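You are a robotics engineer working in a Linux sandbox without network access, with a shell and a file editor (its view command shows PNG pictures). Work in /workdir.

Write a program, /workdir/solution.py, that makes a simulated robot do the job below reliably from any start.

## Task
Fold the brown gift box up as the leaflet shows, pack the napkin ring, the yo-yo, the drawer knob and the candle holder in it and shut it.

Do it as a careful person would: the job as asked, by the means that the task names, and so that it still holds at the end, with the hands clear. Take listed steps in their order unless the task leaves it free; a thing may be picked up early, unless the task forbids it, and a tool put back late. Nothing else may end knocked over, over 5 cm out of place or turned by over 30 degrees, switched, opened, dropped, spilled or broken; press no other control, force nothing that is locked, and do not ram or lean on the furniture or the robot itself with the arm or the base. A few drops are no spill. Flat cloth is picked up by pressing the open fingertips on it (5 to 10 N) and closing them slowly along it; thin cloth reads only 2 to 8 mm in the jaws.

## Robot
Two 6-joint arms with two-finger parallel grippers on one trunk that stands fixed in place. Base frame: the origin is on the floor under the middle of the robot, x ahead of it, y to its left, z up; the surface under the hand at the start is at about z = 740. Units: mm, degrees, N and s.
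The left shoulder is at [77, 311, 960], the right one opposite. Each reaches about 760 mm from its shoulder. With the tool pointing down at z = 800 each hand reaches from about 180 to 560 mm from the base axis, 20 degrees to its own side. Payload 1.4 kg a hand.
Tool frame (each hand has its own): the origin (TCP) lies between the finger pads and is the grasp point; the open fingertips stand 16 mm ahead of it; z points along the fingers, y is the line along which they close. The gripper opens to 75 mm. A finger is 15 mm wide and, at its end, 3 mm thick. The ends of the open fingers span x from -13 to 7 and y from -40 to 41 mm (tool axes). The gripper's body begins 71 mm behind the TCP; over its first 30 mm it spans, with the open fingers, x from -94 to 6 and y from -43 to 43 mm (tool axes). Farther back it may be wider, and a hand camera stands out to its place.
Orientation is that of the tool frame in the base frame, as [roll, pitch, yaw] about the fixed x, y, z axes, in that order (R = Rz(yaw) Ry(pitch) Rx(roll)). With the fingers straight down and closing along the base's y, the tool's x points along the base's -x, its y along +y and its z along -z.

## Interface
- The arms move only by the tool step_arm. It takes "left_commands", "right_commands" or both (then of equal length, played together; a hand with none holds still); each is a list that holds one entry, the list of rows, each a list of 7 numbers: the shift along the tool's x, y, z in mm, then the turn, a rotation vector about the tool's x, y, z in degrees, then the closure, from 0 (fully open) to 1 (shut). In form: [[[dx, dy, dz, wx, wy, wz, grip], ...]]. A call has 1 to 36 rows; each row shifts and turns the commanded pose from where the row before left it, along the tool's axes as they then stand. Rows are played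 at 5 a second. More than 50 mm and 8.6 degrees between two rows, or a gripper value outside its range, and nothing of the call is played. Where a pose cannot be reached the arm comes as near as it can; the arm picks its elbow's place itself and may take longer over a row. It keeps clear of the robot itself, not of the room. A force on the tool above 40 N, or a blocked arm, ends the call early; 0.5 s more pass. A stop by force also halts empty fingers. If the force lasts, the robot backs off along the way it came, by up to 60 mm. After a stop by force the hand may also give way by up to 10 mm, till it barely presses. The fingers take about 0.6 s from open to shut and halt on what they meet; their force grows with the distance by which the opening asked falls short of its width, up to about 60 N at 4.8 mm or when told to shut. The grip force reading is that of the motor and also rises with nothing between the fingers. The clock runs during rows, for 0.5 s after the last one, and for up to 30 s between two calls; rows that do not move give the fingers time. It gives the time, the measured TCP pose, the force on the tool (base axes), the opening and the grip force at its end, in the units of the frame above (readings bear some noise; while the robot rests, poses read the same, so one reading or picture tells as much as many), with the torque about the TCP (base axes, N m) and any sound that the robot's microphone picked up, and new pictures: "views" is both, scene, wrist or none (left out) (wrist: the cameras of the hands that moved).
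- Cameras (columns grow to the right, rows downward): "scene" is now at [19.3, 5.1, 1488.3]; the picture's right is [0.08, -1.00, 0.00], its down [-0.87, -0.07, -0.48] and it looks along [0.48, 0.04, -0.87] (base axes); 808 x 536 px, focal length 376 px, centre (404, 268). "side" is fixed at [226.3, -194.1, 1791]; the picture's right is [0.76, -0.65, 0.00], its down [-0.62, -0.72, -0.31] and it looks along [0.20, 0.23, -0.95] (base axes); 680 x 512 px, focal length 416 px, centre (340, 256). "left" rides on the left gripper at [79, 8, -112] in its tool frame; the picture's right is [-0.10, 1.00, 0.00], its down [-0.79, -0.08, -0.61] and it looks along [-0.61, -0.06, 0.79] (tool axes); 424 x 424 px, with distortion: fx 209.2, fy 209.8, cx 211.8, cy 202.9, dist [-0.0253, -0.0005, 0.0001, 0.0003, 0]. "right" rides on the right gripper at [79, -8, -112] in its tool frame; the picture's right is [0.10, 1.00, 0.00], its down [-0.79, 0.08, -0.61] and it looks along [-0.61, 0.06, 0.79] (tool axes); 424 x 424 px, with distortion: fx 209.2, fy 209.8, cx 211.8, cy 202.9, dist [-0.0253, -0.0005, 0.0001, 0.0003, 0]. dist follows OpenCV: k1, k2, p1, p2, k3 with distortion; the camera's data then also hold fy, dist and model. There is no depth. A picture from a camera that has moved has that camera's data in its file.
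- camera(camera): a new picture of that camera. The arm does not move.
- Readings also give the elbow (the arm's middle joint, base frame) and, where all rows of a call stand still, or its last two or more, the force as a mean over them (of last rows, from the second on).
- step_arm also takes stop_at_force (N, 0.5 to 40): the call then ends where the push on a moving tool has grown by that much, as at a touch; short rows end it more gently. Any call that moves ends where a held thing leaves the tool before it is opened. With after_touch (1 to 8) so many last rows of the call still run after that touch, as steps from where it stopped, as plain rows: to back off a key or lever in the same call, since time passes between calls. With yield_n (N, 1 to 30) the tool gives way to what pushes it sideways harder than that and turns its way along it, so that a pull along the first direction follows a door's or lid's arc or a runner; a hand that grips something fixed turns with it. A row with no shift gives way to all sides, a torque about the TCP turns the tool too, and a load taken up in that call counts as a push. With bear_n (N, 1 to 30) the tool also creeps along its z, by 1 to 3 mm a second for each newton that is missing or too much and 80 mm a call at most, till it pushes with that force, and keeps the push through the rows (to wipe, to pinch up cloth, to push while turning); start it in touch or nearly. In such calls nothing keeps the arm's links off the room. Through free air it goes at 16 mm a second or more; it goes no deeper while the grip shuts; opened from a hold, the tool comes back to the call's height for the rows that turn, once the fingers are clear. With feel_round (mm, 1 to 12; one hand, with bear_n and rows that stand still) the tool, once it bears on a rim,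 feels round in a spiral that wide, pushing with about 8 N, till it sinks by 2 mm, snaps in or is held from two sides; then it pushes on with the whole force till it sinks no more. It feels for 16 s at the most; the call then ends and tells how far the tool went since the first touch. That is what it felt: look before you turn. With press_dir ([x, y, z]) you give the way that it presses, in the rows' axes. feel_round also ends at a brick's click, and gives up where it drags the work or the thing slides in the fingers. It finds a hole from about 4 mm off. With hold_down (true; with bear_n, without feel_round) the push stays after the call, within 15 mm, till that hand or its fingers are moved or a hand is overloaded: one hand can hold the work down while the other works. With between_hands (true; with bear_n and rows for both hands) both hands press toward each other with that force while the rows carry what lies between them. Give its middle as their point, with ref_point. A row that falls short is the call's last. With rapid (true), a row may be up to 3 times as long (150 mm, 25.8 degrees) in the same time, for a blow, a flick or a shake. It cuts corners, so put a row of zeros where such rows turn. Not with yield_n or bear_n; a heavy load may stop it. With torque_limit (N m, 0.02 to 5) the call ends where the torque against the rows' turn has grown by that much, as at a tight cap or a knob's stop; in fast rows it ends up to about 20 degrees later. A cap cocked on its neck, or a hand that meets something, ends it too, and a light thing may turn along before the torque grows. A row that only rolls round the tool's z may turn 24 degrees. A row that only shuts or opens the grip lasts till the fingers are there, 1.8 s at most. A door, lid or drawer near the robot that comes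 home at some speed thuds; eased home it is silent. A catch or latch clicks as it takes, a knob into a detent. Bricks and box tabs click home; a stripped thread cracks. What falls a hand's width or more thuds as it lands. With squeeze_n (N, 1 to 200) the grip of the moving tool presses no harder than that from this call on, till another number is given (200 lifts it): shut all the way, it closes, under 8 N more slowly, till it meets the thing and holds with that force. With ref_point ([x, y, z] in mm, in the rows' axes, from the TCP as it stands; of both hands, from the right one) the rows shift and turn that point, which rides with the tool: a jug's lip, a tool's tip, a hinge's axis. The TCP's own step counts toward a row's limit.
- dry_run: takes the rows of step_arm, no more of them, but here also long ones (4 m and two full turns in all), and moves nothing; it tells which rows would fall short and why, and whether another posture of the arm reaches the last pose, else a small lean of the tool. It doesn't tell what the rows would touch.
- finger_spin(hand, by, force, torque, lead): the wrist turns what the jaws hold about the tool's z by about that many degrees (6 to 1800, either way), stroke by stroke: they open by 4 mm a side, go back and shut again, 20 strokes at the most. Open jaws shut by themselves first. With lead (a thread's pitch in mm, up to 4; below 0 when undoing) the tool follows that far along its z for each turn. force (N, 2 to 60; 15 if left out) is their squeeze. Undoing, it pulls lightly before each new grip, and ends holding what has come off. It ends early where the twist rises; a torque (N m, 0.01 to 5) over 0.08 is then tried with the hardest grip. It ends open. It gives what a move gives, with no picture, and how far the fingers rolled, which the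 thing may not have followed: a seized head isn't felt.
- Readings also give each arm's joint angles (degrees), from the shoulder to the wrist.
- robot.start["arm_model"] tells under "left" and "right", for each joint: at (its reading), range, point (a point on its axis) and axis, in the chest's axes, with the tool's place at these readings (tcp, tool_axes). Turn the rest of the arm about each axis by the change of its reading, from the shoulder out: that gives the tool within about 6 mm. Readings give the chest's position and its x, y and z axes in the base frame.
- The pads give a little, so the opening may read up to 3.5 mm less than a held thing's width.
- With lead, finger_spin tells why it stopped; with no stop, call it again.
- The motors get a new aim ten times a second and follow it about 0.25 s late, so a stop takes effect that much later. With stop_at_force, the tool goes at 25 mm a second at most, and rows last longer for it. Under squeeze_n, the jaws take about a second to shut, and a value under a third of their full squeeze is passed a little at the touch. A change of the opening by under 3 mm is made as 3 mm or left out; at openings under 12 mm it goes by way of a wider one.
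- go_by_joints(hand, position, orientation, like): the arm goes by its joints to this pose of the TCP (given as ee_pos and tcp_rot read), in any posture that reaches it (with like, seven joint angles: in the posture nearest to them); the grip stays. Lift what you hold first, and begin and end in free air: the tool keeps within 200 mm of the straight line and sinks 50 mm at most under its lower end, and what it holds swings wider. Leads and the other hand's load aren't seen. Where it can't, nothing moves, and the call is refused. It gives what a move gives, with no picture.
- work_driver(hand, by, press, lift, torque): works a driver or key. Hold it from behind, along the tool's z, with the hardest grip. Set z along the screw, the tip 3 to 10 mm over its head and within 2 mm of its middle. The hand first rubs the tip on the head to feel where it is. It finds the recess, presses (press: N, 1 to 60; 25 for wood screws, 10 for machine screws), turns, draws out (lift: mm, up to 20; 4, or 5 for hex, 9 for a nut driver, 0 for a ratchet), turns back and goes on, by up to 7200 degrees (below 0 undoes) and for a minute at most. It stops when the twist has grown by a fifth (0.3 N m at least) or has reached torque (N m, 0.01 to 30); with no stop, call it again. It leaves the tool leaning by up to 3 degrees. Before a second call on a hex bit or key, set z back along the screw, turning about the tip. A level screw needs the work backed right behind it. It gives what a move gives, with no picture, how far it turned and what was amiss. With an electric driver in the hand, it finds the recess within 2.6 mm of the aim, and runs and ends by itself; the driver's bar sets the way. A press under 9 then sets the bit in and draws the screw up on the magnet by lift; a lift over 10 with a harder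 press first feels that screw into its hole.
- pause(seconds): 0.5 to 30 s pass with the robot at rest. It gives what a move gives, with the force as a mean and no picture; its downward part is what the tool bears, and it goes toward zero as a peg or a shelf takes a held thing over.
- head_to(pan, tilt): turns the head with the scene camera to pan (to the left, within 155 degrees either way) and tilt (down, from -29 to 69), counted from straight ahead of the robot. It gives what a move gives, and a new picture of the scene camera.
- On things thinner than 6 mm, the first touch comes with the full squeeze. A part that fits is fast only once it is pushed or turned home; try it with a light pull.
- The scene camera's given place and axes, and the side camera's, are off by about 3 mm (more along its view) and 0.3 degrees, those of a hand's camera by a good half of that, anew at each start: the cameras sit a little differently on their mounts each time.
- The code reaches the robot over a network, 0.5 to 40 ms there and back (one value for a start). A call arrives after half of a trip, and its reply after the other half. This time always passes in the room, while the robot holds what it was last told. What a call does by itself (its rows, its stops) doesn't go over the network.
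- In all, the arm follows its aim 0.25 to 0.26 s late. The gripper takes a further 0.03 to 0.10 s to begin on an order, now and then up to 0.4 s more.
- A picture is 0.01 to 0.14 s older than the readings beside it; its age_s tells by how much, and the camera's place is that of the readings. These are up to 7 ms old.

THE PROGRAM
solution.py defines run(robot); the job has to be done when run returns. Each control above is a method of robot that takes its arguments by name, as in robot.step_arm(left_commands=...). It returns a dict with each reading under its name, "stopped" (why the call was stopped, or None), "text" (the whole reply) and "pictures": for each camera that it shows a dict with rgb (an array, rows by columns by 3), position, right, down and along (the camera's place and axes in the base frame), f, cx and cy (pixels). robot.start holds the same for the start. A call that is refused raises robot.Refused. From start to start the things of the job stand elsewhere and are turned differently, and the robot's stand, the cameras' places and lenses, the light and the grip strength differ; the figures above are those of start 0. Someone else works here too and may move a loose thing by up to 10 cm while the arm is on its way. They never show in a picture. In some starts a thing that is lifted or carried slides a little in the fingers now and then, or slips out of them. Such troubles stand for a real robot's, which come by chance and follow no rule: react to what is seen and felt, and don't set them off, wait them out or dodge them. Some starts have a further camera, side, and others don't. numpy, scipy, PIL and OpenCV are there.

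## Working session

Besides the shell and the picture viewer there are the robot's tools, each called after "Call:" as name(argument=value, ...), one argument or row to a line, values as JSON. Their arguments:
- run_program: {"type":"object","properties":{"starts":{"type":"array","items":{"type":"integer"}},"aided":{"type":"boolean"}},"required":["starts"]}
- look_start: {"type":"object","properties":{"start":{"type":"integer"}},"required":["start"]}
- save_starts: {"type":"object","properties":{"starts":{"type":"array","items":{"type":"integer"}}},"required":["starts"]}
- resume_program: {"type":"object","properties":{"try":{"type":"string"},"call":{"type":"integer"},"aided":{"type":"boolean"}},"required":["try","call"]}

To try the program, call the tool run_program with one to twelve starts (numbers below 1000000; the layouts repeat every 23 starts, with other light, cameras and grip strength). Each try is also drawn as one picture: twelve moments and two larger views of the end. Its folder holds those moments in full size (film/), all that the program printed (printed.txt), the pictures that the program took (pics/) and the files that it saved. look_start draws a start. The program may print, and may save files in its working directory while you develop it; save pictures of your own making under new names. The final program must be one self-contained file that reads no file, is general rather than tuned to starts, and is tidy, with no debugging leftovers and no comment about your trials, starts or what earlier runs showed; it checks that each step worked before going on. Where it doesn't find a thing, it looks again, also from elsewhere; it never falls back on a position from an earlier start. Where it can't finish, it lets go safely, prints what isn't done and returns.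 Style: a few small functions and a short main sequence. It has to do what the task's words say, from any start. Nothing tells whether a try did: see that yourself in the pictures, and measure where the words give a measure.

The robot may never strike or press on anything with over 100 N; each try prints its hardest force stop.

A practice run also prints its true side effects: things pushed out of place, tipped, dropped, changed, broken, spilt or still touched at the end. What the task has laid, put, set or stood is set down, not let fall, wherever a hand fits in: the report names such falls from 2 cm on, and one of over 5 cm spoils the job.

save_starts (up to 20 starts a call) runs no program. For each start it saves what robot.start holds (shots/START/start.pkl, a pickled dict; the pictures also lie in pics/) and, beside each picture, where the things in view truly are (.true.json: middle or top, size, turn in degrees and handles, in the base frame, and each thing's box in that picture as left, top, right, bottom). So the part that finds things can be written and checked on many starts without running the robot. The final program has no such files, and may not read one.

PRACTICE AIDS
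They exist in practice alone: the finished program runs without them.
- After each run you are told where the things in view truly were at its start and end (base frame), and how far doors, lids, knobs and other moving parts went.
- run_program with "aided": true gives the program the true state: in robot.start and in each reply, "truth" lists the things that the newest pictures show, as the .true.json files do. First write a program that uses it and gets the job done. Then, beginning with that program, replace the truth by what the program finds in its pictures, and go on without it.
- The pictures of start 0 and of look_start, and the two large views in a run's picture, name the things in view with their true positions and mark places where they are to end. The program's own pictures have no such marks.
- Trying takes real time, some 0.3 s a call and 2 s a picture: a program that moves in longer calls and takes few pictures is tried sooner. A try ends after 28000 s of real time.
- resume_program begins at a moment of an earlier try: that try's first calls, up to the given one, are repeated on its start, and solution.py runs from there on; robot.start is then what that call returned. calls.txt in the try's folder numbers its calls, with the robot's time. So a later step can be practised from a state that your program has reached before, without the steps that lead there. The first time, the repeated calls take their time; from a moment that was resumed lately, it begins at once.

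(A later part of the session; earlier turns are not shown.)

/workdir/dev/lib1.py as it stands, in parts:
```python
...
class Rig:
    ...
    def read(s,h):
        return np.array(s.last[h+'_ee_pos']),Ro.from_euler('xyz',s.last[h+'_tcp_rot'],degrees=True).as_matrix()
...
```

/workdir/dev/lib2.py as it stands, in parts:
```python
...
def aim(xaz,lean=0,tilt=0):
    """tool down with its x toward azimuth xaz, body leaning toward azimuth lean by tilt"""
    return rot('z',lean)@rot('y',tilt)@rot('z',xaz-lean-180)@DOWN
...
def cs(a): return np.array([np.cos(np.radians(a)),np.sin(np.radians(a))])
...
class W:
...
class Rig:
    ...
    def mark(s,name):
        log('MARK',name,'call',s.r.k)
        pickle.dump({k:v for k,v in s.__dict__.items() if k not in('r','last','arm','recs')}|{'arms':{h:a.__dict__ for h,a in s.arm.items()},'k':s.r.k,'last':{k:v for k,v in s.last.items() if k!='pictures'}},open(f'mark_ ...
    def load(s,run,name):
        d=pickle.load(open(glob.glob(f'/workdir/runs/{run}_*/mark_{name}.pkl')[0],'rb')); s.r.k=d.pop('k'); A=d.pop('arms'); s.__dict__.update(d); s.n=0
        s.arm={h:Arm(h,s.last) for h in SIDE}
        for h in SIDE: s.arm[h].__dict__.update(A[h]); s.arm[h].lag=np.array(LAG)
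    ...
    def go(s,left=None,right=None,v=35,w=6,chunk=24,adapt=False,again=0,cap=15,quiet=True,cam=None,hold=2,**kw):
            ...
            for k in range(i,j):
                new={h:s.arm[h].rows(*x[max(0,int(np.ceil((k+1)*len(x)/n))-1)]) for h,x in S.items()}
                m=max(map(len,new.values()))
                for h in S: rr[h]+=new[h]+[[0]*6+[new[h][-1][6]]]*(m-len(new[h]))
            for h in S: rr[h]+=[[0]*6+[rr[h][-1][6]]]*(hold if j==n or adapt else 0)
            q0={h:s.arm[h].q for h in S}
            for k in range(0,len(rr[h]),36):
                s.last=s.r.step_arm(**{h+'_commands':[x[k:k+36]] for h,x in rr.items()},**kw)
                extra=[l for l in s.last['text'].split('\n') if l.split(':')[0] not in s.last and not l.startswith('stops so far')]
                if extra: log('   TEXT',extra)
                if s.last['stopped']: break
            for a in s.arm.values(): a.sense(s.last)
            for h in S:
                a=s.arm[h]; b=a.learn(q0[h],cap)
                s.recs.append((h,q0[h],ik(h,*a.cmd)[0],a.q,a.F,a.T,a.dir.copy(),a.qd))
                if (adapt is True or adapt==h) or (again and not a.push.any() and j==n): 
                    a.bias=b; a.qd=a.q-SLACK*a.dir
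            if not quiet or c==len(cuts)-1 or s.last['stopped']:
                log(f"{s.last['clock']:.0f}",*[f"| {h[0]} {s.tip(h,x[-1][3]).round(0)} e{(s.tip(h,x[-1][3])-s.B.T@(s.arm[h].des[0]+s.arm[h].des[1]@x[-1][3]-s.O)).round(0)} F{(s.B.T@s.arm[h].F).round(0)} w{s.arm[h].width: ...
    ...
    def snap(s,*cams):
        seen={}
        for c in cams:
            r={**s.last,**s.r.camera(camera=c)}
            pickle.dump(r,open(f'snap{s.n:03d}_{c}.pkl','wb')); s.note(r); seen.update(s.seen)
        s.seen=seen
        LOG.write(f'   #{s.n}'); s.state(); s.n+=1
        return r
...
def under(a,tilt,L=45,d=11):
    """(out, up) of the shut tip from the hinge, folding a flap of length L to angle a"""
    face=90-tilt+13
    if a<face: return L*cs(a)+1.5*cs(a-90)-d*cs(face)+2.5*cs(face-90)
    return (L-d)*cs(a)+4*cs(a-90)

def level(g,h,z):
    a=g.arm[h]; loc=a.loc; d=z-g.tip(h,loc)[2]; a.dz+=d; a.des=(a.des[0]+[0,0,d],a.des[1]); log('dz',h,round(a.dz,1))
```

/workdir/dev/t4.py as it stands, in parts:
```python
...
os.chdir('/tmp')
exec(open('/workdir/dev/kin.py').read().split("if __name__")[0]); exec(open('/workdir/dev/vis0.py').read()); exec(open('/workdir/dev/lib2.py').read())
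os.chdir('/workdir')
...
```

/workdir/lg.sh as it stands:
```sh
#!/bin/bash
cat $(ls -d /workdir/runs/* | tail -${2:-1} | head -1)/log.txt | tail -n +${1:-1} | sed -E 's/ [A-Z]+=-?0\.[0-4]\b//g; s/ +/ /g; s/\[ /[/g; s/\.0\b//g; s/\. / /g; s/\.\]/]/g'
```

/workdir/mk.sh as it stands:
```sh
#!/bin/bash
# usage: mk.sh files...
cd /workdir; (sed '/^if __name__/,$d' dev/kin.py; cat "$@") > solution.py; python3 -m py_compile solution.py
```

Call:
resume_program(
  try="023_start3",
  call=18,
  aided=true,
)

```text
start 3: the program ran to its end; ended at 26 s after 22 calls; force stops 0; side effects: sample holder is still touched; picture: runs/025_start3/film.png
truly, at the start (base frame, mm): brown gift box middle [391.0, -45.0, 741.0], turned -92.0 degrees; napkin ring middle [543.0, 216.0, 754.0], turned -150.0 degrees; brown gift box inside top [393.0, -45.0, 743.0], turned -92.0 degrees; yo-yo middle [321.0, 174.0, 754.0], turned -76.0 degrees; drawer knob middle [587.0, -268.0, 753.0], turned -73.0 degrees; candle holder middle [376.0, -261.0, 753.0], turned 103.0 degrees; brown gift box left front ear middle [308.0, 71.0, 741.0], turned to -0.0 degrees (shut 90.0, open 0.0); brown gift box right front ear middle [301.0, -157.0, 741.0], turned to -0.0 degrees (shut 90.0, open 0.0); brown gift box inner wall middle [256.0, -42.0, 741.0], turned to -0.0 degrees (shut 90.0, open 0.0); brown gift box left side middle [394.0, 69.0, 741.0], turned to 0.0 degrees (shut 90.0, open 0.0); brown gift box wall top middle [281.0, -42.0, 741.0], turned to -0.0 degrees (shut 90.0, open 0.0); brown gift box right side middle [388.0, -159.0, 741.0], turned to 0.0 degrees (shut 90.0, open 0.0); brown gift box front wall middle [307.0, -43.0, 741.0], turned to -0.0 degrees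 (shut 90.0, open 0.0); brown gift box right back ear middle [472.0, -161.0, 741.0], turned to 0.0 degrees (shut 90.0, open 0.0); brown gift box left back ear middle [478.0, 66.0, 741.0], turned to 0.0 degrees (shut 90.0, open 0.0); brown gift box back wall middle [476.0, -48.0, 741.0], turned to -0.0 degrees (shut 90.0, open 0.0)
truly, at the end (base frame, mm): brown gift box middle [392.0, -42.0, 742.0], turned -92.0 degrees; napkin ring middle [543.0, 216.0, 754.0], turned -150.0 degrees; brown gift box inside top [393.0, -42.0, 743.0], turned -92.0 degrees; yo-yo middle [321.0, 174.0, 754.0], turned -76.0 degrees; drawer knob middle [587.0, -268.0, 753.0], turned -73.0 degrees; candle holder middle [376.0, -262.0, 753.0], turned 102.0 degrees; brown gift box right side middle [388.0, -156.0, 742.0], turned to 1.0 degrees (shut 90.0, open 0.0); brown gift box left side middle [395.0, 72.0, 742.0], turned to 0.9 degrees (shut 90.0, open 0.0); brown gift box right front ear middle [301.0, -154.0, 742.0], turned to 0.0 degrees (shut 90.0, open 0.0); brown gift box left front ear middle [308.0, 74.0, 742.0], turned to 0.0 degrees (shut 90.0, open 0.0); brown gift box left back ear middle [479.0, 69.0, 742.0], turned to 0.0 degrees (shut 90.0, open 0.0); brown gift box right back ear middle [472.0, -159.0, 742.0], turned to 0.0 degrees (shut 90.0, open 0.0); brown gift box front wall middle [307.0, -40.0, 742.0], turned to -0.1 degrees (shut 90.0, open 0.0); brown gift box left lid wing middle [561.0, 56.0, 742.0], turned to -0.0 degrees (shut 90.0, open 0.0); brown gift box wall top middle [281.0, -39.0, 742.0], turned to -0.0 degrees (shut 90.0, open 0.0); brown gift box right lid wing middle [554.0, -151.0, 742.0], turned to 0.0 degrees (shut 90.0, open 0.0)
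truly, parts that move: brown gift box left front ear turns from 90 (shut) to 0 (open) degrees: -0 at the start, -0 to -0 on the way, 0 at the end; brown gift box right front ear turns from 90 (shut) to 0 (open) degrees: -0 at the start, -0 to -0 on the way, 0 at the end; brown gift box inner wall turns from 90 (shut) to 0 (open) degrees: -0 at the start, -0 to -0 on the way, -0 at the end; brown gift box left side turns from 90 (shut) to 0 (open) degrees: 0 at the start, 0 to 4.6 on the way, 0.9 at the end; brown gift box wall top turns from 90 (shut) to 0 (open) degrees: -0 at the start, -0 to -0 on the way, -0 at the end; brown gift box right side turns from 90 (shut) to 0 (open) degrees: 0 at the start, 0 to 2.4 on the way, 1 at the end; brown gift box front wall turns from 90 (shut) to 0 (open) degrees: -0 at the start, -0.1 to -0 on the way, -0.1 at the end; brown gift box right back ear turns from 90 (shut) to 0 (open) degrees: 0 at the start, 0 to 0 on the way, 0 at the end
```

```bash
cd /workdir && ./lg.sh; python3 - <<'E'
import pickle
r=pickle.load(open('runs/025_start3/snap004_right.pkl','rb')); print([k for k in r])
E
```

```text
18 | l [-143 -5 1] e[-11 -5 -4] F[1 3 2] w75 | r [139 -8 -0] e[7 -8 -5] F[-0 1 1] w75
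STOP
 #0 BOX [392, -44, 742] -92 0 
19 | l [-142 -6 7] e[-11 -6 -2] F[-8 -4 1] w75 | r [133 -10 6] e[2 -10 -4] F[8 -3 0] w75
 #1 BOX [392, -41, 746] -92 0 LS=4 RS=2
20 | l [-144 -6 8] e[-14 -6 -6] F[-0 0 0] w75 | r [136 -11 7] e[6 -11 -7] F[1 -0 -0] w75
STOP
 #2 BOX [391, -42, 746] -92 1 LS=5 RS=2
21 | l [-143 -4 10] e[-16 -4 -9] F[1 2 1] w75 | r [134 -9 8] e[7 -9 -11] F[-1 0 0] w75
STOP
 #3 BOX [392, -42, 742] -92 0 
22 | l [-136 -6 11] e[-12 -6 -15] F[-3 -4 1] w75 | r [123 -7 12] e[-1 -7 -14] F[2 -3 0] w75
 #4 BOX [392, -42, 742] -92 0 
24 | l [-139 -9 17] e[-23 -9 -17] F[1 3 -1] w75 | r [128 -12 21] e[12 -12 -14] F[-1 2 -1] w75
 #5 BOX [392, -42, 742] -92 0 
 #6 BOX [392, -42, 742] -92 0 
26 | l [-213 -11 8] e[-53 -11 -22] F[2 3 -1] w75 | r [198 -18 14] e[38 -18 -16] F[-1 3 -1] w75
 #7 BOX [392, -42, 742] -92 0 
['stopped', 'text', 'clock', 'left_ee_pos', 'left_tcp_rot', 'left_wrist_force', 'left_ft_torque', 'left_gripper_width', 'left_finger_force', 'left_joint angles', 'left_elbow', 'left hand out of reach, approached as far as the arm can', 'right_ee_pos', 'right_tcp_rot', 'right_wrist_force', 'right_ft_torque', 'right_gripper_width', 'right_finger_force', 'right_joint angles', 'right_elbow', "left joints allow a turn about the tool's z of", "right joints allow a turn about the tool's z of", 'chest position', 'chest axes', 'head pan, tilt', 'stops so far', 'truth', 'pictures', 'taken']
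```

```bash
cd /workdir && python3 - <<'E'
import pickle
for k in (0,2,4,5):
    r=pickle.load(open(f'runs/025_start3/snap{k:03d}_right.pkl','rb'))
    print(k,r['stopped'],{a:b for a,b in r.items() if 'reach' in a or 'allow' in a or 'stop' in a or a=='taken'})
E
python3 - <<'E'
s=open('/workdir/dev/lib2.py').read()
s=s.replace("if l.split(':')[0] not in s.last and not l.startswith('stops so far')]","if not l.startswith(('left_','right_','chest','head','clock','stops so far')) and 'joints allow' not in l]")
s=s.replace("if s.last['stopped']: break","if 'out of reach' in s.last['text']: s.last['stopped']='reach'\n                if s.last['stopped']: break")
open('/workdir/dev/lib2.py','w').write(s)
E
```

```text
0 None {'stopped': None, "left joints allow a turn about the tool's z of": [150.0, -90.0], "right joints allow a turn about the tool's z of": [100.0, -140.0], 'stops so far': 1, 'stopped in row 4 (left hand)': 'the arm was blocked (hand on something outside); the commanded pose is now the measured one', 'taken': ''}
2 None {'stopped': None, "left joints allow a turn about the tool's z of": [150.0, -80.0], "right joints allow a turn about the tool's z of": [90.0, -150.0], 'stops so far': 2, 'stopped in row 1 (left hand)': 'the arm was blocked (hand on something outside); the commanded pose is now the measured one', 'taken': ''}
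4 None {'stopped': None, 'left hand out of reach, approached as far as the arm can': 'row 2 (row 2: the arm would meet the other arm; short by 4.0 mm and 0.0 degrees)', "left joints allow a turn about the tool's z of": [0.0, -80.0], "right joints allow a turn about the tool's z of": [90.0, 0.0], 'stops so far': 3, 'taken': ''}
5 None {'stopped': None, "left joints allow a turn about the tool's z of": [150.0, -90.0], "right joints allow a turn about the tool's z of": [100.0, -140.0], 'stops so far': 3, 'taken': ''}
```

```bash
cd /workdir && cat > dev/e7.py <<'E'
def hold(g,h,at,R,f=16):
    g.go(**{h:W([*at,35],R,1)})
    g.go(**{h:[W([*at,-3],R,1),W([*at,0],R,1,push=(0,0,-f))]},v=10)
    level(g,h,3)
def run(robot):
    g=Rig(robot); g.load('018','cal'); g.frozen=1
    A=aim(-90,0,12); F=[0,-15,16.]; G=.6; H=aim(-90,180,25)
    g.go(right=W([146,0,20],A,G,F),again=1)
    hold(g,'left',[0,0],H)
    g.go(right=[W([146,0,-6],A,G,F),W([146,0,-4],A,G,F,push=(0,0,-4))],v=6)
    level(g,'right',0)
    g.go(right=W([134,0,0],A,G,F,push=(0,0,-4)),v=4); g.snap('right')
    g.go(W([0,0,3],H,1,push=(5,0,-16)),W([134,0,0],A,G,F,push=(-10,0,-3)),v=5); g.snap('right'); g.mark('sq')
    for a,f,u in ((8,10,1),(16,10,2),(24,9,2),(34,7,2),(45,6,2),(60,5,1)):
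        x,z=45*cs(a)
        g.go(right=W([90+x,0,z],A,G,F,push=(-f,0,u)),v=3); g.snap('right')
    g.go(right=W([160,0,30],A,G,F),v=8); g.snap('right'); g.mark('kink')
E
./mk.sh dev/vis0.py dev/lib2.py dev/e7.py
```

```text
(no output)
```

Call:
resume_program(
  try="018_start3",
  call=10,
  aided=true,
)

```text
start 3: the program ran to its end; ended at 33 s after 23 calls; force stops 0; side effects: gift box is still touched; picture: runs/026_start3/film.png
truly, at the start (base frame, mm): brown gift box middle [391.0, -45.0, 741.0], turned -92.0 degrees; napkin ring middle [543.0, 216.0, 754.0], turned -150.0 degrees; brown gift box inside top [393.0, -45.0, 743.0], turned -92.0 degrees; yo-yo middle [321.0, 174.0, 754.0], turned -76.0 degrees; drawer knob middle [587.0, -268.0, 753.0], turned -73.0 degrees; candle holder middle [376.0, -261.0, 753.0], turned 103.0 degrees; brown gift box left front ear middle [308.0, 71.0, 741.0], turned to -0.0 degrees (shut 90.0, open 0.0); brown gift box right front ear middle [301.0, -157.0, 741.0], turned to -0.0 degrees (shut 90.0, open 0.0); brown gift box inner wall middle [256.0, -42.0, 741.0], turned to -0.0 degrees (shut 90.0, open 0.0); brown gift box left side middle [394.0, 69.0, 741.0], turned to 0.0 degrees (shut 90.0, open 0.0); brown gift box wall top middle [281.0, -42.0, 741.0], turned to -0.0 degrees (shut 90.0, open 0.0); brown gift box right side middle [388.0, -159.0, 741.0], turned to 0.0 degrees (shut 90.0, open 0.0); brown gift box front wall middle [307.0, -43.0, 741.0], turned to -0.0 degrees (shut 90.0, open 0.0); brown gift box right back ear middle [472.0, -161.0, 741.0], turned to 0.0 degrees (shut 90.0, open 0.0); brown gift box left back ear middle [478.0, 66.0, 741.0], turned to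 0.0 degrees (shut 90.0, open 0.0); brown gift box back wall middle [476.0, -48.0, 741.0], turned to -0.0 degrees (shut 90.0, open 0.0)
truly, at the end (base frame, mm): brown gift box middle [391.0, -45.0, 741.0], turned -92.0 degrees; napkin ring middle [543.0, 216.0, 754.0], turned -150.0 degrees; brown gift box inside top [393.0, -45.0, 743.0], turned -92.0 degrees; yo-yo middle [321.0, 174.0, 754.0], turned -76.0 degrees; drawer knob middle [587.0, -268.0, 753.0], turned -73.0 degrees; candle holder middle [376.0, -261.0, 753.0], turned 103.0 degrees; brown gift box right side middle [388.0, -159.0, 743.0], turned to 4.7 degrees (shut 90.0, open 0.0); brown gift box front wall middle [307.0, -43.0, 741.0], turned to -0.0 degrees (shut 90.0, open 0.0); brown gift box back wall middle [475.0, -48.0, 741.0], turned to 0.1 degrees (shut 90.0, open 0.0); brown gift box right front ear middle [301.0, -157.0, 743.0], turned to 0.0 degrees (shut 90.0, open 0.0); brown gift box right back ear middle [472.0, -161.0, 743.0], turned to 0.0 degrees (shut 90.0, open 0.0); brown gift box left side middle [394.0, 69.0, 741.0], turned to 0.0 degrees (shut 90.0, open 0.0); brown gift box wall top middle [281.0, -42.0, 742.0], turned to -0.0 degrees (shut 90.0, open 0.0); brown gift box inner wall middle [256.0, -42.0, 742.0], turned to -0.0 degrees (shut 90.0, open 0.0); brown gift box left back ear middle [478.0, 66.0, 741.0], turned to 0.0 degrees (shut 90.0, open 0.0); brown gift box left front ear middle [308.0, 71.0, 742.0], turned to -0.0 degrees (shut 90.0, open 0.0)
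truly, parts that move: brown gift box left front ear turns from 90 (shut) to 0 (open) degrees: -0 at the start, -0 to -0 on the way, -0 at the end; brown gift box right front ear turns from 90 (shut) to 0 (open) degrees: -0 at the start, -0 to -0 on the way, 0 at the end; brown gift box inner wall turns from 90 (shut) to 0 (open) degrees: -0 at the start, -0 to -0 on the way, -0 at the end; brown gift box left side turns from 90 (shut) to 0 (open) degrees: 0 at the start, 0 to 0 on the way, 0 at the end; brown gift box wall top turns from 90 (shut) to 0 (open) degrees: -0 at the start, -0 to -0 on the way, -0 at the end; brown gift box right side turns from 90 (shut) to 0 (open) degrees: 0 at the start, 0 to 21.9 on the way, 4.7 at the end; brown gift box front wall turns from 90 (shut) to 0 (open) degrees: -0 at the start, -0 to -0 on the way, -0 at the end; brown gift box right back ear turns from 90 (shut) to 0 (open) degrees: 0 at the start, 0 to 0.1 on the way, 0 at the end
```

```bash
cd /workdir && ./lg.sh
```

```text
10 | r [146 -4 21] e[-0 -4 1] F[1 -3 1] w30
12 | l [-1 -1 36] e[-1 -1 1] F[-2 -3 0] w0
15 | l [-2 -3 -2] e[-2 -3 -2] F[0 1 10] w0
dz left 4.7
17 | r [146 -3 -5] e[-0 -3 -1] F[-1 1 -0] w30
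dz right 4.7
19 | r [143 -4 -2] e[9 -4 -2] F[3 -4 4] w30
 #0 BOX [391, -45, 741] -92 0 
21 | l [0 -6 3] e[0 -6 0] F[-5 1 16] w0 | r [136 -3 -1] e[2 -3 -1] F[11 -2 3] w31
 #1 BOX [391, -45, 741] -92 0 
MARK sq call 19
22 | r [136 -3 4] e[2 -3 -2] F[6 -0 -3] w30
 #2 BOX [391, -45, 741] -92 0 RS=7
24 | r [136 -3 10] e[2 -3 -3] F[8 -0 -4] w30
 #3 BOX [391, -45, 741] -92 0 RS=14
26 | r [134 -3 16] e[3 -3 -2] F[7 -0 -3] w30
 #4 BOX [391, -45, 741] -92 0 RS=22
27 | r [102 4 34] e[-25 4 9] F[1 1 -2] w30
 #5 BOX [391, -45, 741] -92 0 RS=5
29 | r [100 5 38] e[-22 5 6] F[1 0 -2] w30
 #6 BOX [391, -45, 741] -92 0 RS=5
30 | r [93 3 44] e[-19 3 5] F[1 1 -1] w30
 #7 BOX [391, -45, 741] -92 0 RS=5
33 | r [156 -3 27] e[-4 -3 -3] F[-2 3 -1] w30
 #8 BOX [391, -45, 741] -92 0 RS=5
MARK kink call 33
```

```bash
cd /workdir && cat > dev/e8.py <<'E'
def run(robot):
    g=Rig(robot); g.load('026','kink'); g.frozen=1
    A=aim(-90,0,22); F=[0,-10,16.]; G=1-20/75; H=aim(-90,180,25)
    g.go(right=W([146,0,12],A,G,F))
    g.go(right=[W([146,0,-1],A,G,F),W([146,0,0],A,G,F,push=(0,0,-3))],v=6)
    g.go(right=W([134,0,0],A,G,F,push=(-6,0,-3)),v=4); g.snap('right')
    for a,f,u in ((10,6,1),(20,6,2),(30,5,2),(45,5,2),(60,4,1)):
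        x,z=45*cs(a)
        g.go(right=W([90+x,0,z-4],A,G,F,push=(-f,0,u)),v=3); g.snap('right')
    g.go(right=W([160,0,25],A,G,F),v=8); g.snap('right')
    A=aim(-90,0,40)
    P=lambda a,f=0:W([91.5+under(a,40)[0],0,1.5+under(a,40)[1]],A,1,push=[f*cs(a+90)[0],0,f*cs(a+90)[1]])
    g.go(right=[W([160,0,15],A,1),W([140,0,4],A,1)],v=10); g.mark('gap')
    g.go(right=[P(a,min(4,(a-20)/10)) for a in range(20,101,10)],v=5,w=4); g.snap('right')
    for top in (120,135,150,165):
        g.go(right=[P(a,4.5) for a in range(100,top+1,5)],v=5); g.snap('right')
        g.go(right=[P(a,max(0,(a-top+50)/12)) for a in range(top,top-85,-10)],v=8); g.snap('right')
        g.go(right=[P(a,max(0,(a-top+50)/12)) for a in range(top-80,101,10)],v=8)
    g.go(right=[P(60)],v=8); g.snap('right'); g.last=g.r.pause(seconds=20); g.snap('right','scene')
E
./mk.sh dev/vis0.py dev/lib2.py dev/e8.py
```

```text
(no output)
```

Call:
resume_program(
  try="026_start3",
  call=33,
  aided=true,
)

```text
start 3: the program ran to its end; ended at 107 s after 44 calls; force stops 0; side effects: gift box is still touched; picture: runs/027_start3/film.png
truly, at the start (base frame, mm): brown gift box middle [391.0, -45.0, 741.0], turned -92.0 degrees; napkin ring middle [543.0, 216.0, 754.0], turned -150.0 degrees; brown gift box inside top [393.0, -45.0, 743.0], turned -92.0 degrees; yo-yo middle [321.0, 174.0, 754.0], turned -76.0 degrees; drawer knob middle [587.0, -268.0, 753.0], turned -73.0 degrees; candle holder middle [376.0, -261.0, 753.0], turned 103.0 degrees; brown gift box left front ear middle [308.0, 71.0, 741.0], turned to -0.0 degrees (shut 90.0, open 0.0); brown gift box right front ear middle [301.0, -157.0, 741.0], turned to -0.0 degrees (shut 90.0, open 0.0); brown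 gift box inner wall middle [256.0, -42.0, 741.0], turned to -0.0 degrees (shut 90.0, open 0.0); brown gift box left side middle [394.0, 69.0, 741.0], turned to 0.0 degrees (shut 90.0, open 0.0); brown gift box wall top middle [281.0, -42.0, 741.0], turned to -0.0 degrees (shut 90.0, open 0.0); brown gift box right side middle [388.0, -159.0, 741.0], turned to 0.0 degrees (shut 90.0, open 0.0); brown gift box front wall middle [307.0, -43.0, 741.0], turned to -0.0 degrees (shut 90.0, open 0.0); brown gift box right back ear middle [472.0, -161.0, 741.0], turned to 0.0 degrees (shut 90.0, open 0.0); brown gift box left back ear middle [478.0, 66.0, 741.0], turned to 0.0 degrees (shut 90.0, open 0.0); brown gift box back wall middle [476.0, -48.0, 741.0], turned to -0.0 degrees (shut 90.0, open 0.0)
truly, at the end (base frame, mm): brown gift box middle [391.0, -46.0, 741.0], turned -92.0 degrees; napkin ring middle [543.0, 216.0, 754.0], turned -150.0 degrees; brown gift box inside top [393.0, -46.0, 743.0], turned -92.0 degrees; yo-yo middle [321.0, 174.0, 754.0], turned -76.0 degrees; drawer knob middle [587.0, -268.0, 753.0], turned -73.0 degrees; candle holder middle [376.0, -261.0, 753.0], turned 103.0 degrees; brown gift box right side middle [389.0, -141.0, 764.0], turned to 81.6 degrees (shut 90.0, open 0.0); brown gift box front wall middle [307.0, -44.0, 741.0], turned to -0.0 degrees (shut 90.0, open 0.0); brown gift box right front ear middle [302.0, -142.0, 763.0], turned to -6.7 degrees (shut 90.0, open 0.0); brown gift box back wall middle [475.0, -49.0, 741.0], turned to 0.1 degrees (shut 90.0, open 0.0); brown gift box right back ear middle [472.0, -146.0, 763.0], turned to -6.6 degrees (shut 90.0, open 0.0); brown gift box left side middle [394.0, 68.0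, 742.0], turned to 0.1 degrees (shut 90.0, open 0.0); brown gift box wall top middle [281.0, -43.0, 742.0], turned to -0.0 degrees (shut 90.0, open 0.0); brown gift box inner wall middle [256.0, -43.0, 742.0], turned to -0.0 degrees (shut 90.0, open 0.0); brown gift box left back ear middle [478.0, 65.0, 742.0], turned to 0.1 degrees (shut 90.0, open 0.0); brown gift box left front ear middle [307.0, 70.0, 742.0], turned to -0.0 degrees (shut 90.0, open 0.0)
truly, parts that move: brown gift box left front ear turns from 90 (shut) to 0 (open) degrees: -0 at the start, -0 to -0 on the way, -0 at the end; brown gift box right front ear turns from 90 (shut) to 0 (open) degrees: -0 at the start, -19 to -0 on the way, -6.7 at the end; brown gift box inner wall turns from 90 (shut) to 0 (open) degrees: -0 at the start, -0 to -0 on the way, -0 at the end; brown gift box left side turns from 90 (shut) to 0 (open) degrees: 0 at the start, 0 to 0.1 on the way, 0.1 at the end; brown gift box wall top turns from 90 (shut) to 0 (open) degrees: -0 at the start, -0 to -0 on the way, -0 at the end; brown gift box right side turns from 90 (shut) to 0 (open) degrees: 0 at the start, 0 to 143.5 on the way, 81.6 at the end; brown gift box front wall turns from 90 (shut) to 0 (open) degrees: -0 at the start, -0 to -0 on the way, -0 at the end; brown gift box right back ear turns from 90 (shut) to 0 (open) degrees: 0 at the start, -19 to 0.1 on the way, -6.6 at the end
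```

```bash
cd /workdir && ./lg.sh
```

```text
34 | r [148 -3 12] e[2 -3 0] F[-0 -1 1] w20
36 | r [147 -3 -2] e[1 -3 -2] F[-0 2 3] w20
37 | r [139 -2 -1] e[5 -2 -1] F[8 -3 4] w20
 #0 BOX [391, -46, 741] -92 0 RS=4
39 | r [138 -0 2] e[4 -0 -2] F[5 -0 -3] w21
 #1 BOX [391, -46, 741] -92 0 RS=8
40 | r [137 -0 9] e[5 -0 -2] F[5 -0 -3] w21
 #2 BOX [391, -46, 741] -92 0 RS=17
42 | r [135 -0 14] e[6 -0 -4] F[6 -1 -3] w21
 #3 BOX [391, -45, 741] -92 0 RS=24
44 | r [128 0 26] e[6 0 -2] F[6 -1 -3] w20
 #4 BOX [391, -45, 741] -92 0 RS=41
45 | r [119 0 34] e[6 0 -1] F[5 -1 -1] w20
 #5 BOX [391, -45, 741] -92 0 RS=57
48 | r [159 -3 25] e[-1 -3 0] F[-0 -1 1] w20
 #6 BOX [391, -46, 741] -92 0 RS=26
50 | r [139 -2 3] e[-1 -2 -1] F[1 0 1] w0
MARK gap call 50
54 | r [94 -3 29] e[5 -3 -7] F[3 3 -3] w0
 #7 BOX [391, -46, 741] -92 0 RS=98
56 | r [82 -5 27] e[4 -5 -5] F[3 0 2] w0
 #8 BOX [391, -46, 741] -92 0 RS=121
59 | r [126 -3 18] e[2 -3 -0] F[-1 -3 2] w0
 #9 BOX [391, -46, 741] -92 0 RS=62
61 | r [92 -4 33] e[2 -4 -3] F[2 3 -1] w0
64 | r [73 -5 26] e[3 -5 -3] F[3 0 4] w0
 #10 BOX [391, -46, 741] -92 0 RS=134
67 | r [117 -7 24] e[2 -7 -2] F[-1 -3 1] w0
 #11 BOX [391, -46, 741] -92 0 RS=71
69 | r [97 -8 30] e[5 -8 -6] F[2 2 -2] w0
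72 | r [72 -7 22] e[8 -7 -0] F[6 -2 8] w0
 #12 BOX [391, -46, 741] -92 0 RBE=-8 RFE=-8 RS=139
75 | r [109 -5 31] e[2 -5 -2] F[-0 -1 2] w0
 #13 BOX [391, -46, 741] -92 0 RS=77
76 | r [95 -5 30] e[5 -5 -5] F[2 2 -0] w0
80 | r [70 -7 20] e[11 -7 6] F[7 -4 13] w0
 #14 BOX [391, -46, 741] -92 0 RBE=-19 RFE=-19 RS=144
83 | r [102 -4 32] e[3 -4 -3] F[-0 1 -0] w0
 #15 BOX [391, -46, 741] -92 0 RBE=-7 RFE=-7 RS=87
84 | r [98 -6 32] e[5 -6 -4] F[1 2 -1] w0
86 | r [113 -6 27] e[1 -6 -2] F[-1 -3 1] w0
 #16 BOX [391, -46, 741] -92 0 RBE=-7 RFE=-7 RS=82
 #17 BOX [391, -46, 741] -92 0 RBE=-7 RFE=-7 RS=82
```

```bash
cd /workdir; ls; ls dev; cat dev/kin.py; cat dev/vis0.py; cat mk.sh lg.sh
```

```text
__pycache__
dev
lg.sh
mk.sh
pics
runs
shots
solution.py
start0
stats.py
v
calfit.pkl
e1.py
e2.py
e3.py
e4.py
e5.py
e6.py
e7.py
e8.py
kin.py
lib0.py
lib1.py
lib2.py
mont.py
pre.py
show.py
t1.py
t2.py
t3.py
t4.py
t5.py
t6.py
t7.py
t8.py
t9.py
vis0.py
import numpy as np
from scipy.spatial.transform import Rotation as Ro
np.set_printoptions(precision=1,suppress=True,linewidth=200)
def rot(ax,deg):
    ax={'x':(1,0,0),'y':(0,1,0),'z':(0,0,1)}[ax] if isinstance(ax,str) else ax
    ax=np.asarray(ax,float); return Ro.from_rotvec(ax/np.linalg.norm(ax)*np.radians(deg)).as_matrix()
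DOWN=np.diag([-1.,1,-1])
SIDE={'left':1,'right':-1}
def ik(hand,p,R):
    """joint angles (6) and smallest margin in degrees; None if out of reach"""
    s=SIDE[hand]
    W=p-44*R[:,0]-166.3*R[:,2]
    d=W-np.array([60,300*s,960.])
    az=np.degrees(np.arctan2(d[1],d[0]))
    L=rot('z',-az)@R
    z=L[:,2]
    side=np.degrees(np.arcsin(np.clip(z[1],-1,1)))
    pit=np.degrees(np.arctan2(-z[2],z[0]))
    M=(rot('y',pit)@rot('z',side)).T@L
    roll=np.degrees(np.arctan2(M[1,0],-M[2,0]))
    r=np.hypot(d[0],d[1])-20-74*np.cos(np.radians(pit)); h=d[2]+74*np.sin(np.radians(pit))
    D=np.hypot(r,h); a=264;b=np.hypot(245,60)
    if D>=a+b: return None,-(D-a-b)-10
    q2=90-np.degrees(np.arctan2(h,r))-np.degrees(np.arccos((a*a+D*D-b*b)/(2*a*D)))
    inner=np.degrees(np.arccos((a*a+b*b-D*D)/(2*a*b)))
    q3=90+(90+np.degrees(np.arctan2(60,245)))-inner
    q4=pit-q2-(q3-90)
    q=np.array([-s*az,q2,q3,q4,90+s*side,-s*roll])
    lo=np.array([-148,-88,2,-88,2,-118]);hi=np.array([173,118,175,88,178,118])
    return q,min((q-lo).min(),(hi-q).min(),q3-13.8)
def fk(hand,q):
    s=SIDE[hand]
    R=rot('z',-s*q[0]); p=np.array([60,300*s,960.])+R@[20,0,0]
    R=R@rot('y',q[1]); p=p+R@[0,0,264]
    R=R@rot('y',q[2]-90); p=p+R@[245,0,60]
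    R=R@rot('y',q[3]); p=p+R@[74,0,0]
    R=R@rot('z',s*(q[4]-90))@rot('x',-s*q[5])
    return p+R@[166.3,0,-44],R@np.array([[0,0,1],[0,1,0],[-1,0,0.]])
if __name__=='__main__':
    import pickle
    for s in [0,1,7]:
        d=pickle.load(open(f'shots/{s}/start.pkl','rb'))
        for h in SIDE:
            print(ik(h,np.array(d[h+'_ee_pos']),Ro.from_euler('xyz',d[h+'_tcp_rot'],degrees=True).as_matrix()),d[h+'_joint angles'])
import cv2,numpy as np
def project(c,P):
    d=np.asarray(P,float)-c['position']
    z=d@c['along']; x=(d@c['right'])/z; y=(d@c['down'])/z
    if 'dist' in c:
        k1,k2,p1,p2,k3=c['dist']; r2=x*x+y*y; k=1+r2*(k1+r2*(k2+r2*k3))
        x,y=x*k+2*p1*x*y+p2*(r2+2*x*x),y*k+p1*(r2+2*y*y)+2*p2*x*y
    return np.stack([c['cx']+c['f']*x,c['cy']+c.get('fy',c['f'])*y],-1)
from scipy.spatial.transform import Rotation as Ro
from scipy.optimize import least_squares
HALF=[(0,256.7),(70.5,256.7),(82,220),(87,220),(87,212.7),(124,198.7),(124,153.5),(121,146.7),(113,131.7),(100,117.7),(95,113.7),(95,111.7),(125,111.7),(135,93),(135,58.2),(136.5,58.2),(136.5,-58.2),(135,-58.2),(135,-96.5),(125.5,-116.3),(95,-116.3),(95,-106.5),(88.3,-106.5),(88.3,-113.5),(85.7,-155.3),(67,-155.3),(66,-158.6),(35,-158.6),(34,-155.3),(0,-155.3)]
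OUT=np.array(HALF+[(-x,y) for x,y in HALF[::-1][1:-1]],float)
def samples(poly,step=4):
    P=[];N=[]
    for a,b in zip(poly,np.roll(poly,-1,0)):
        L=np.linalg.norm(b-a)
        if L<9: continue
        t=(b-a)/L
        for s in np.linspace(2.5,L-2.5,max(2,int(L/step))): P.append(a+s*t);N.append([-t[1],t[0]])
    return np.array(P),np.array(N)
def moved(c,x,piv):
    R=Ro.from_rotvec(x[3:],degrees=True).as_matrix()
    return {**c,'position':piv+R@(c['position']-piv)+x[:3],**{k:R@c[k] for k in('right','down','along')}}
def feat(rgb):
    f=cv2.GaussianBlur(rgb.astype('f4'),(0,0),0.7)+4
    return np.log(f[...,1]/f[...,2])+0.25*np.log(f[...,1]),f.max(2)
def fitcam(c,B,T,piv,x0=None):
    F,V=feat(c['rgb']); dark=cv2.dilate((V<85).astype('u1'),np.ones((5,5)))
    P,N=samples(OUT)
    P=np.c_[P,np.full(len(P),1.5)]@B.T+T; N=np.c_[N,np.zeros(len(N))]@B.T
    x=np.zeros(6) if x0 is None else x0
    for rng in (25,18,10,6,3,3):
        cc=moved(c,x,piv); uv=project(cc,P); tg=project(cc,P+np.cross(N,[0,0,1]))-uv
        n=np.c_[-tg[:,1],tg[:,0]]; n/=np.linalg.norm(n,axis=1)[:,None]; n*=np.sign(((project(cc,P+N)-uv)*n).sum(1))[:,None]
        s=np.arange(-rng-1,rng+1.01,.25); q=(uv[:,None]+s[None,:,None]*n[:,None]).astype('f4')-0.5
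        pr=cv2.remap(F,q[...,0],q[...,1],cv2.INTER_LINEAR); dk=cv2.remap(dark,q[...,0],q[...,1],cv2.INTER_NEAREST,borderValue=1)
        g=pr[:,:-8]-pr[:,8:]; g[dk[:,4:-4]>0]=0; k=g.argmax(1); ok=(g.max(1)>0.06)&((P-cc['position'])@cc['along']>30)
        tgt=uv+s[4:-4][k][:,None]*n
        fn=lambda x:np.r_[((project(moved(c,x,piv),P[ok])-tgt[ok])*n[ok]).sum(1),x[:3]/30,x[3:]/15]
        r=least_squares(fn,x,loss='cauchy',f_scale=max(.5,rng/6)); x=r.x
    fitcam.data=(P[ok],tgt[ok],n[ok]); return x,ok.sum(),np.median(abs(r.fun))
#!/bin/bash
# usage: mk.sh files...
cd /workdir; (sed '/^if __name__/,$d' dev/kin.py; cat "$@") > solution.py; python3 -m py_compile solution.py
#!/bin/bash
cat $(ls -d /workdir/runs/* | tail -${2:-1} | head -1)/log.txt | tail -n +${1:-1} | sed -E 's/ [A-Z]+=-?0\.[0-4]\b//g; s/ +/ /g; s/\[ /[/g; s/\.0\b//g; s/\. / /g; s/\.\]/]/g'
```

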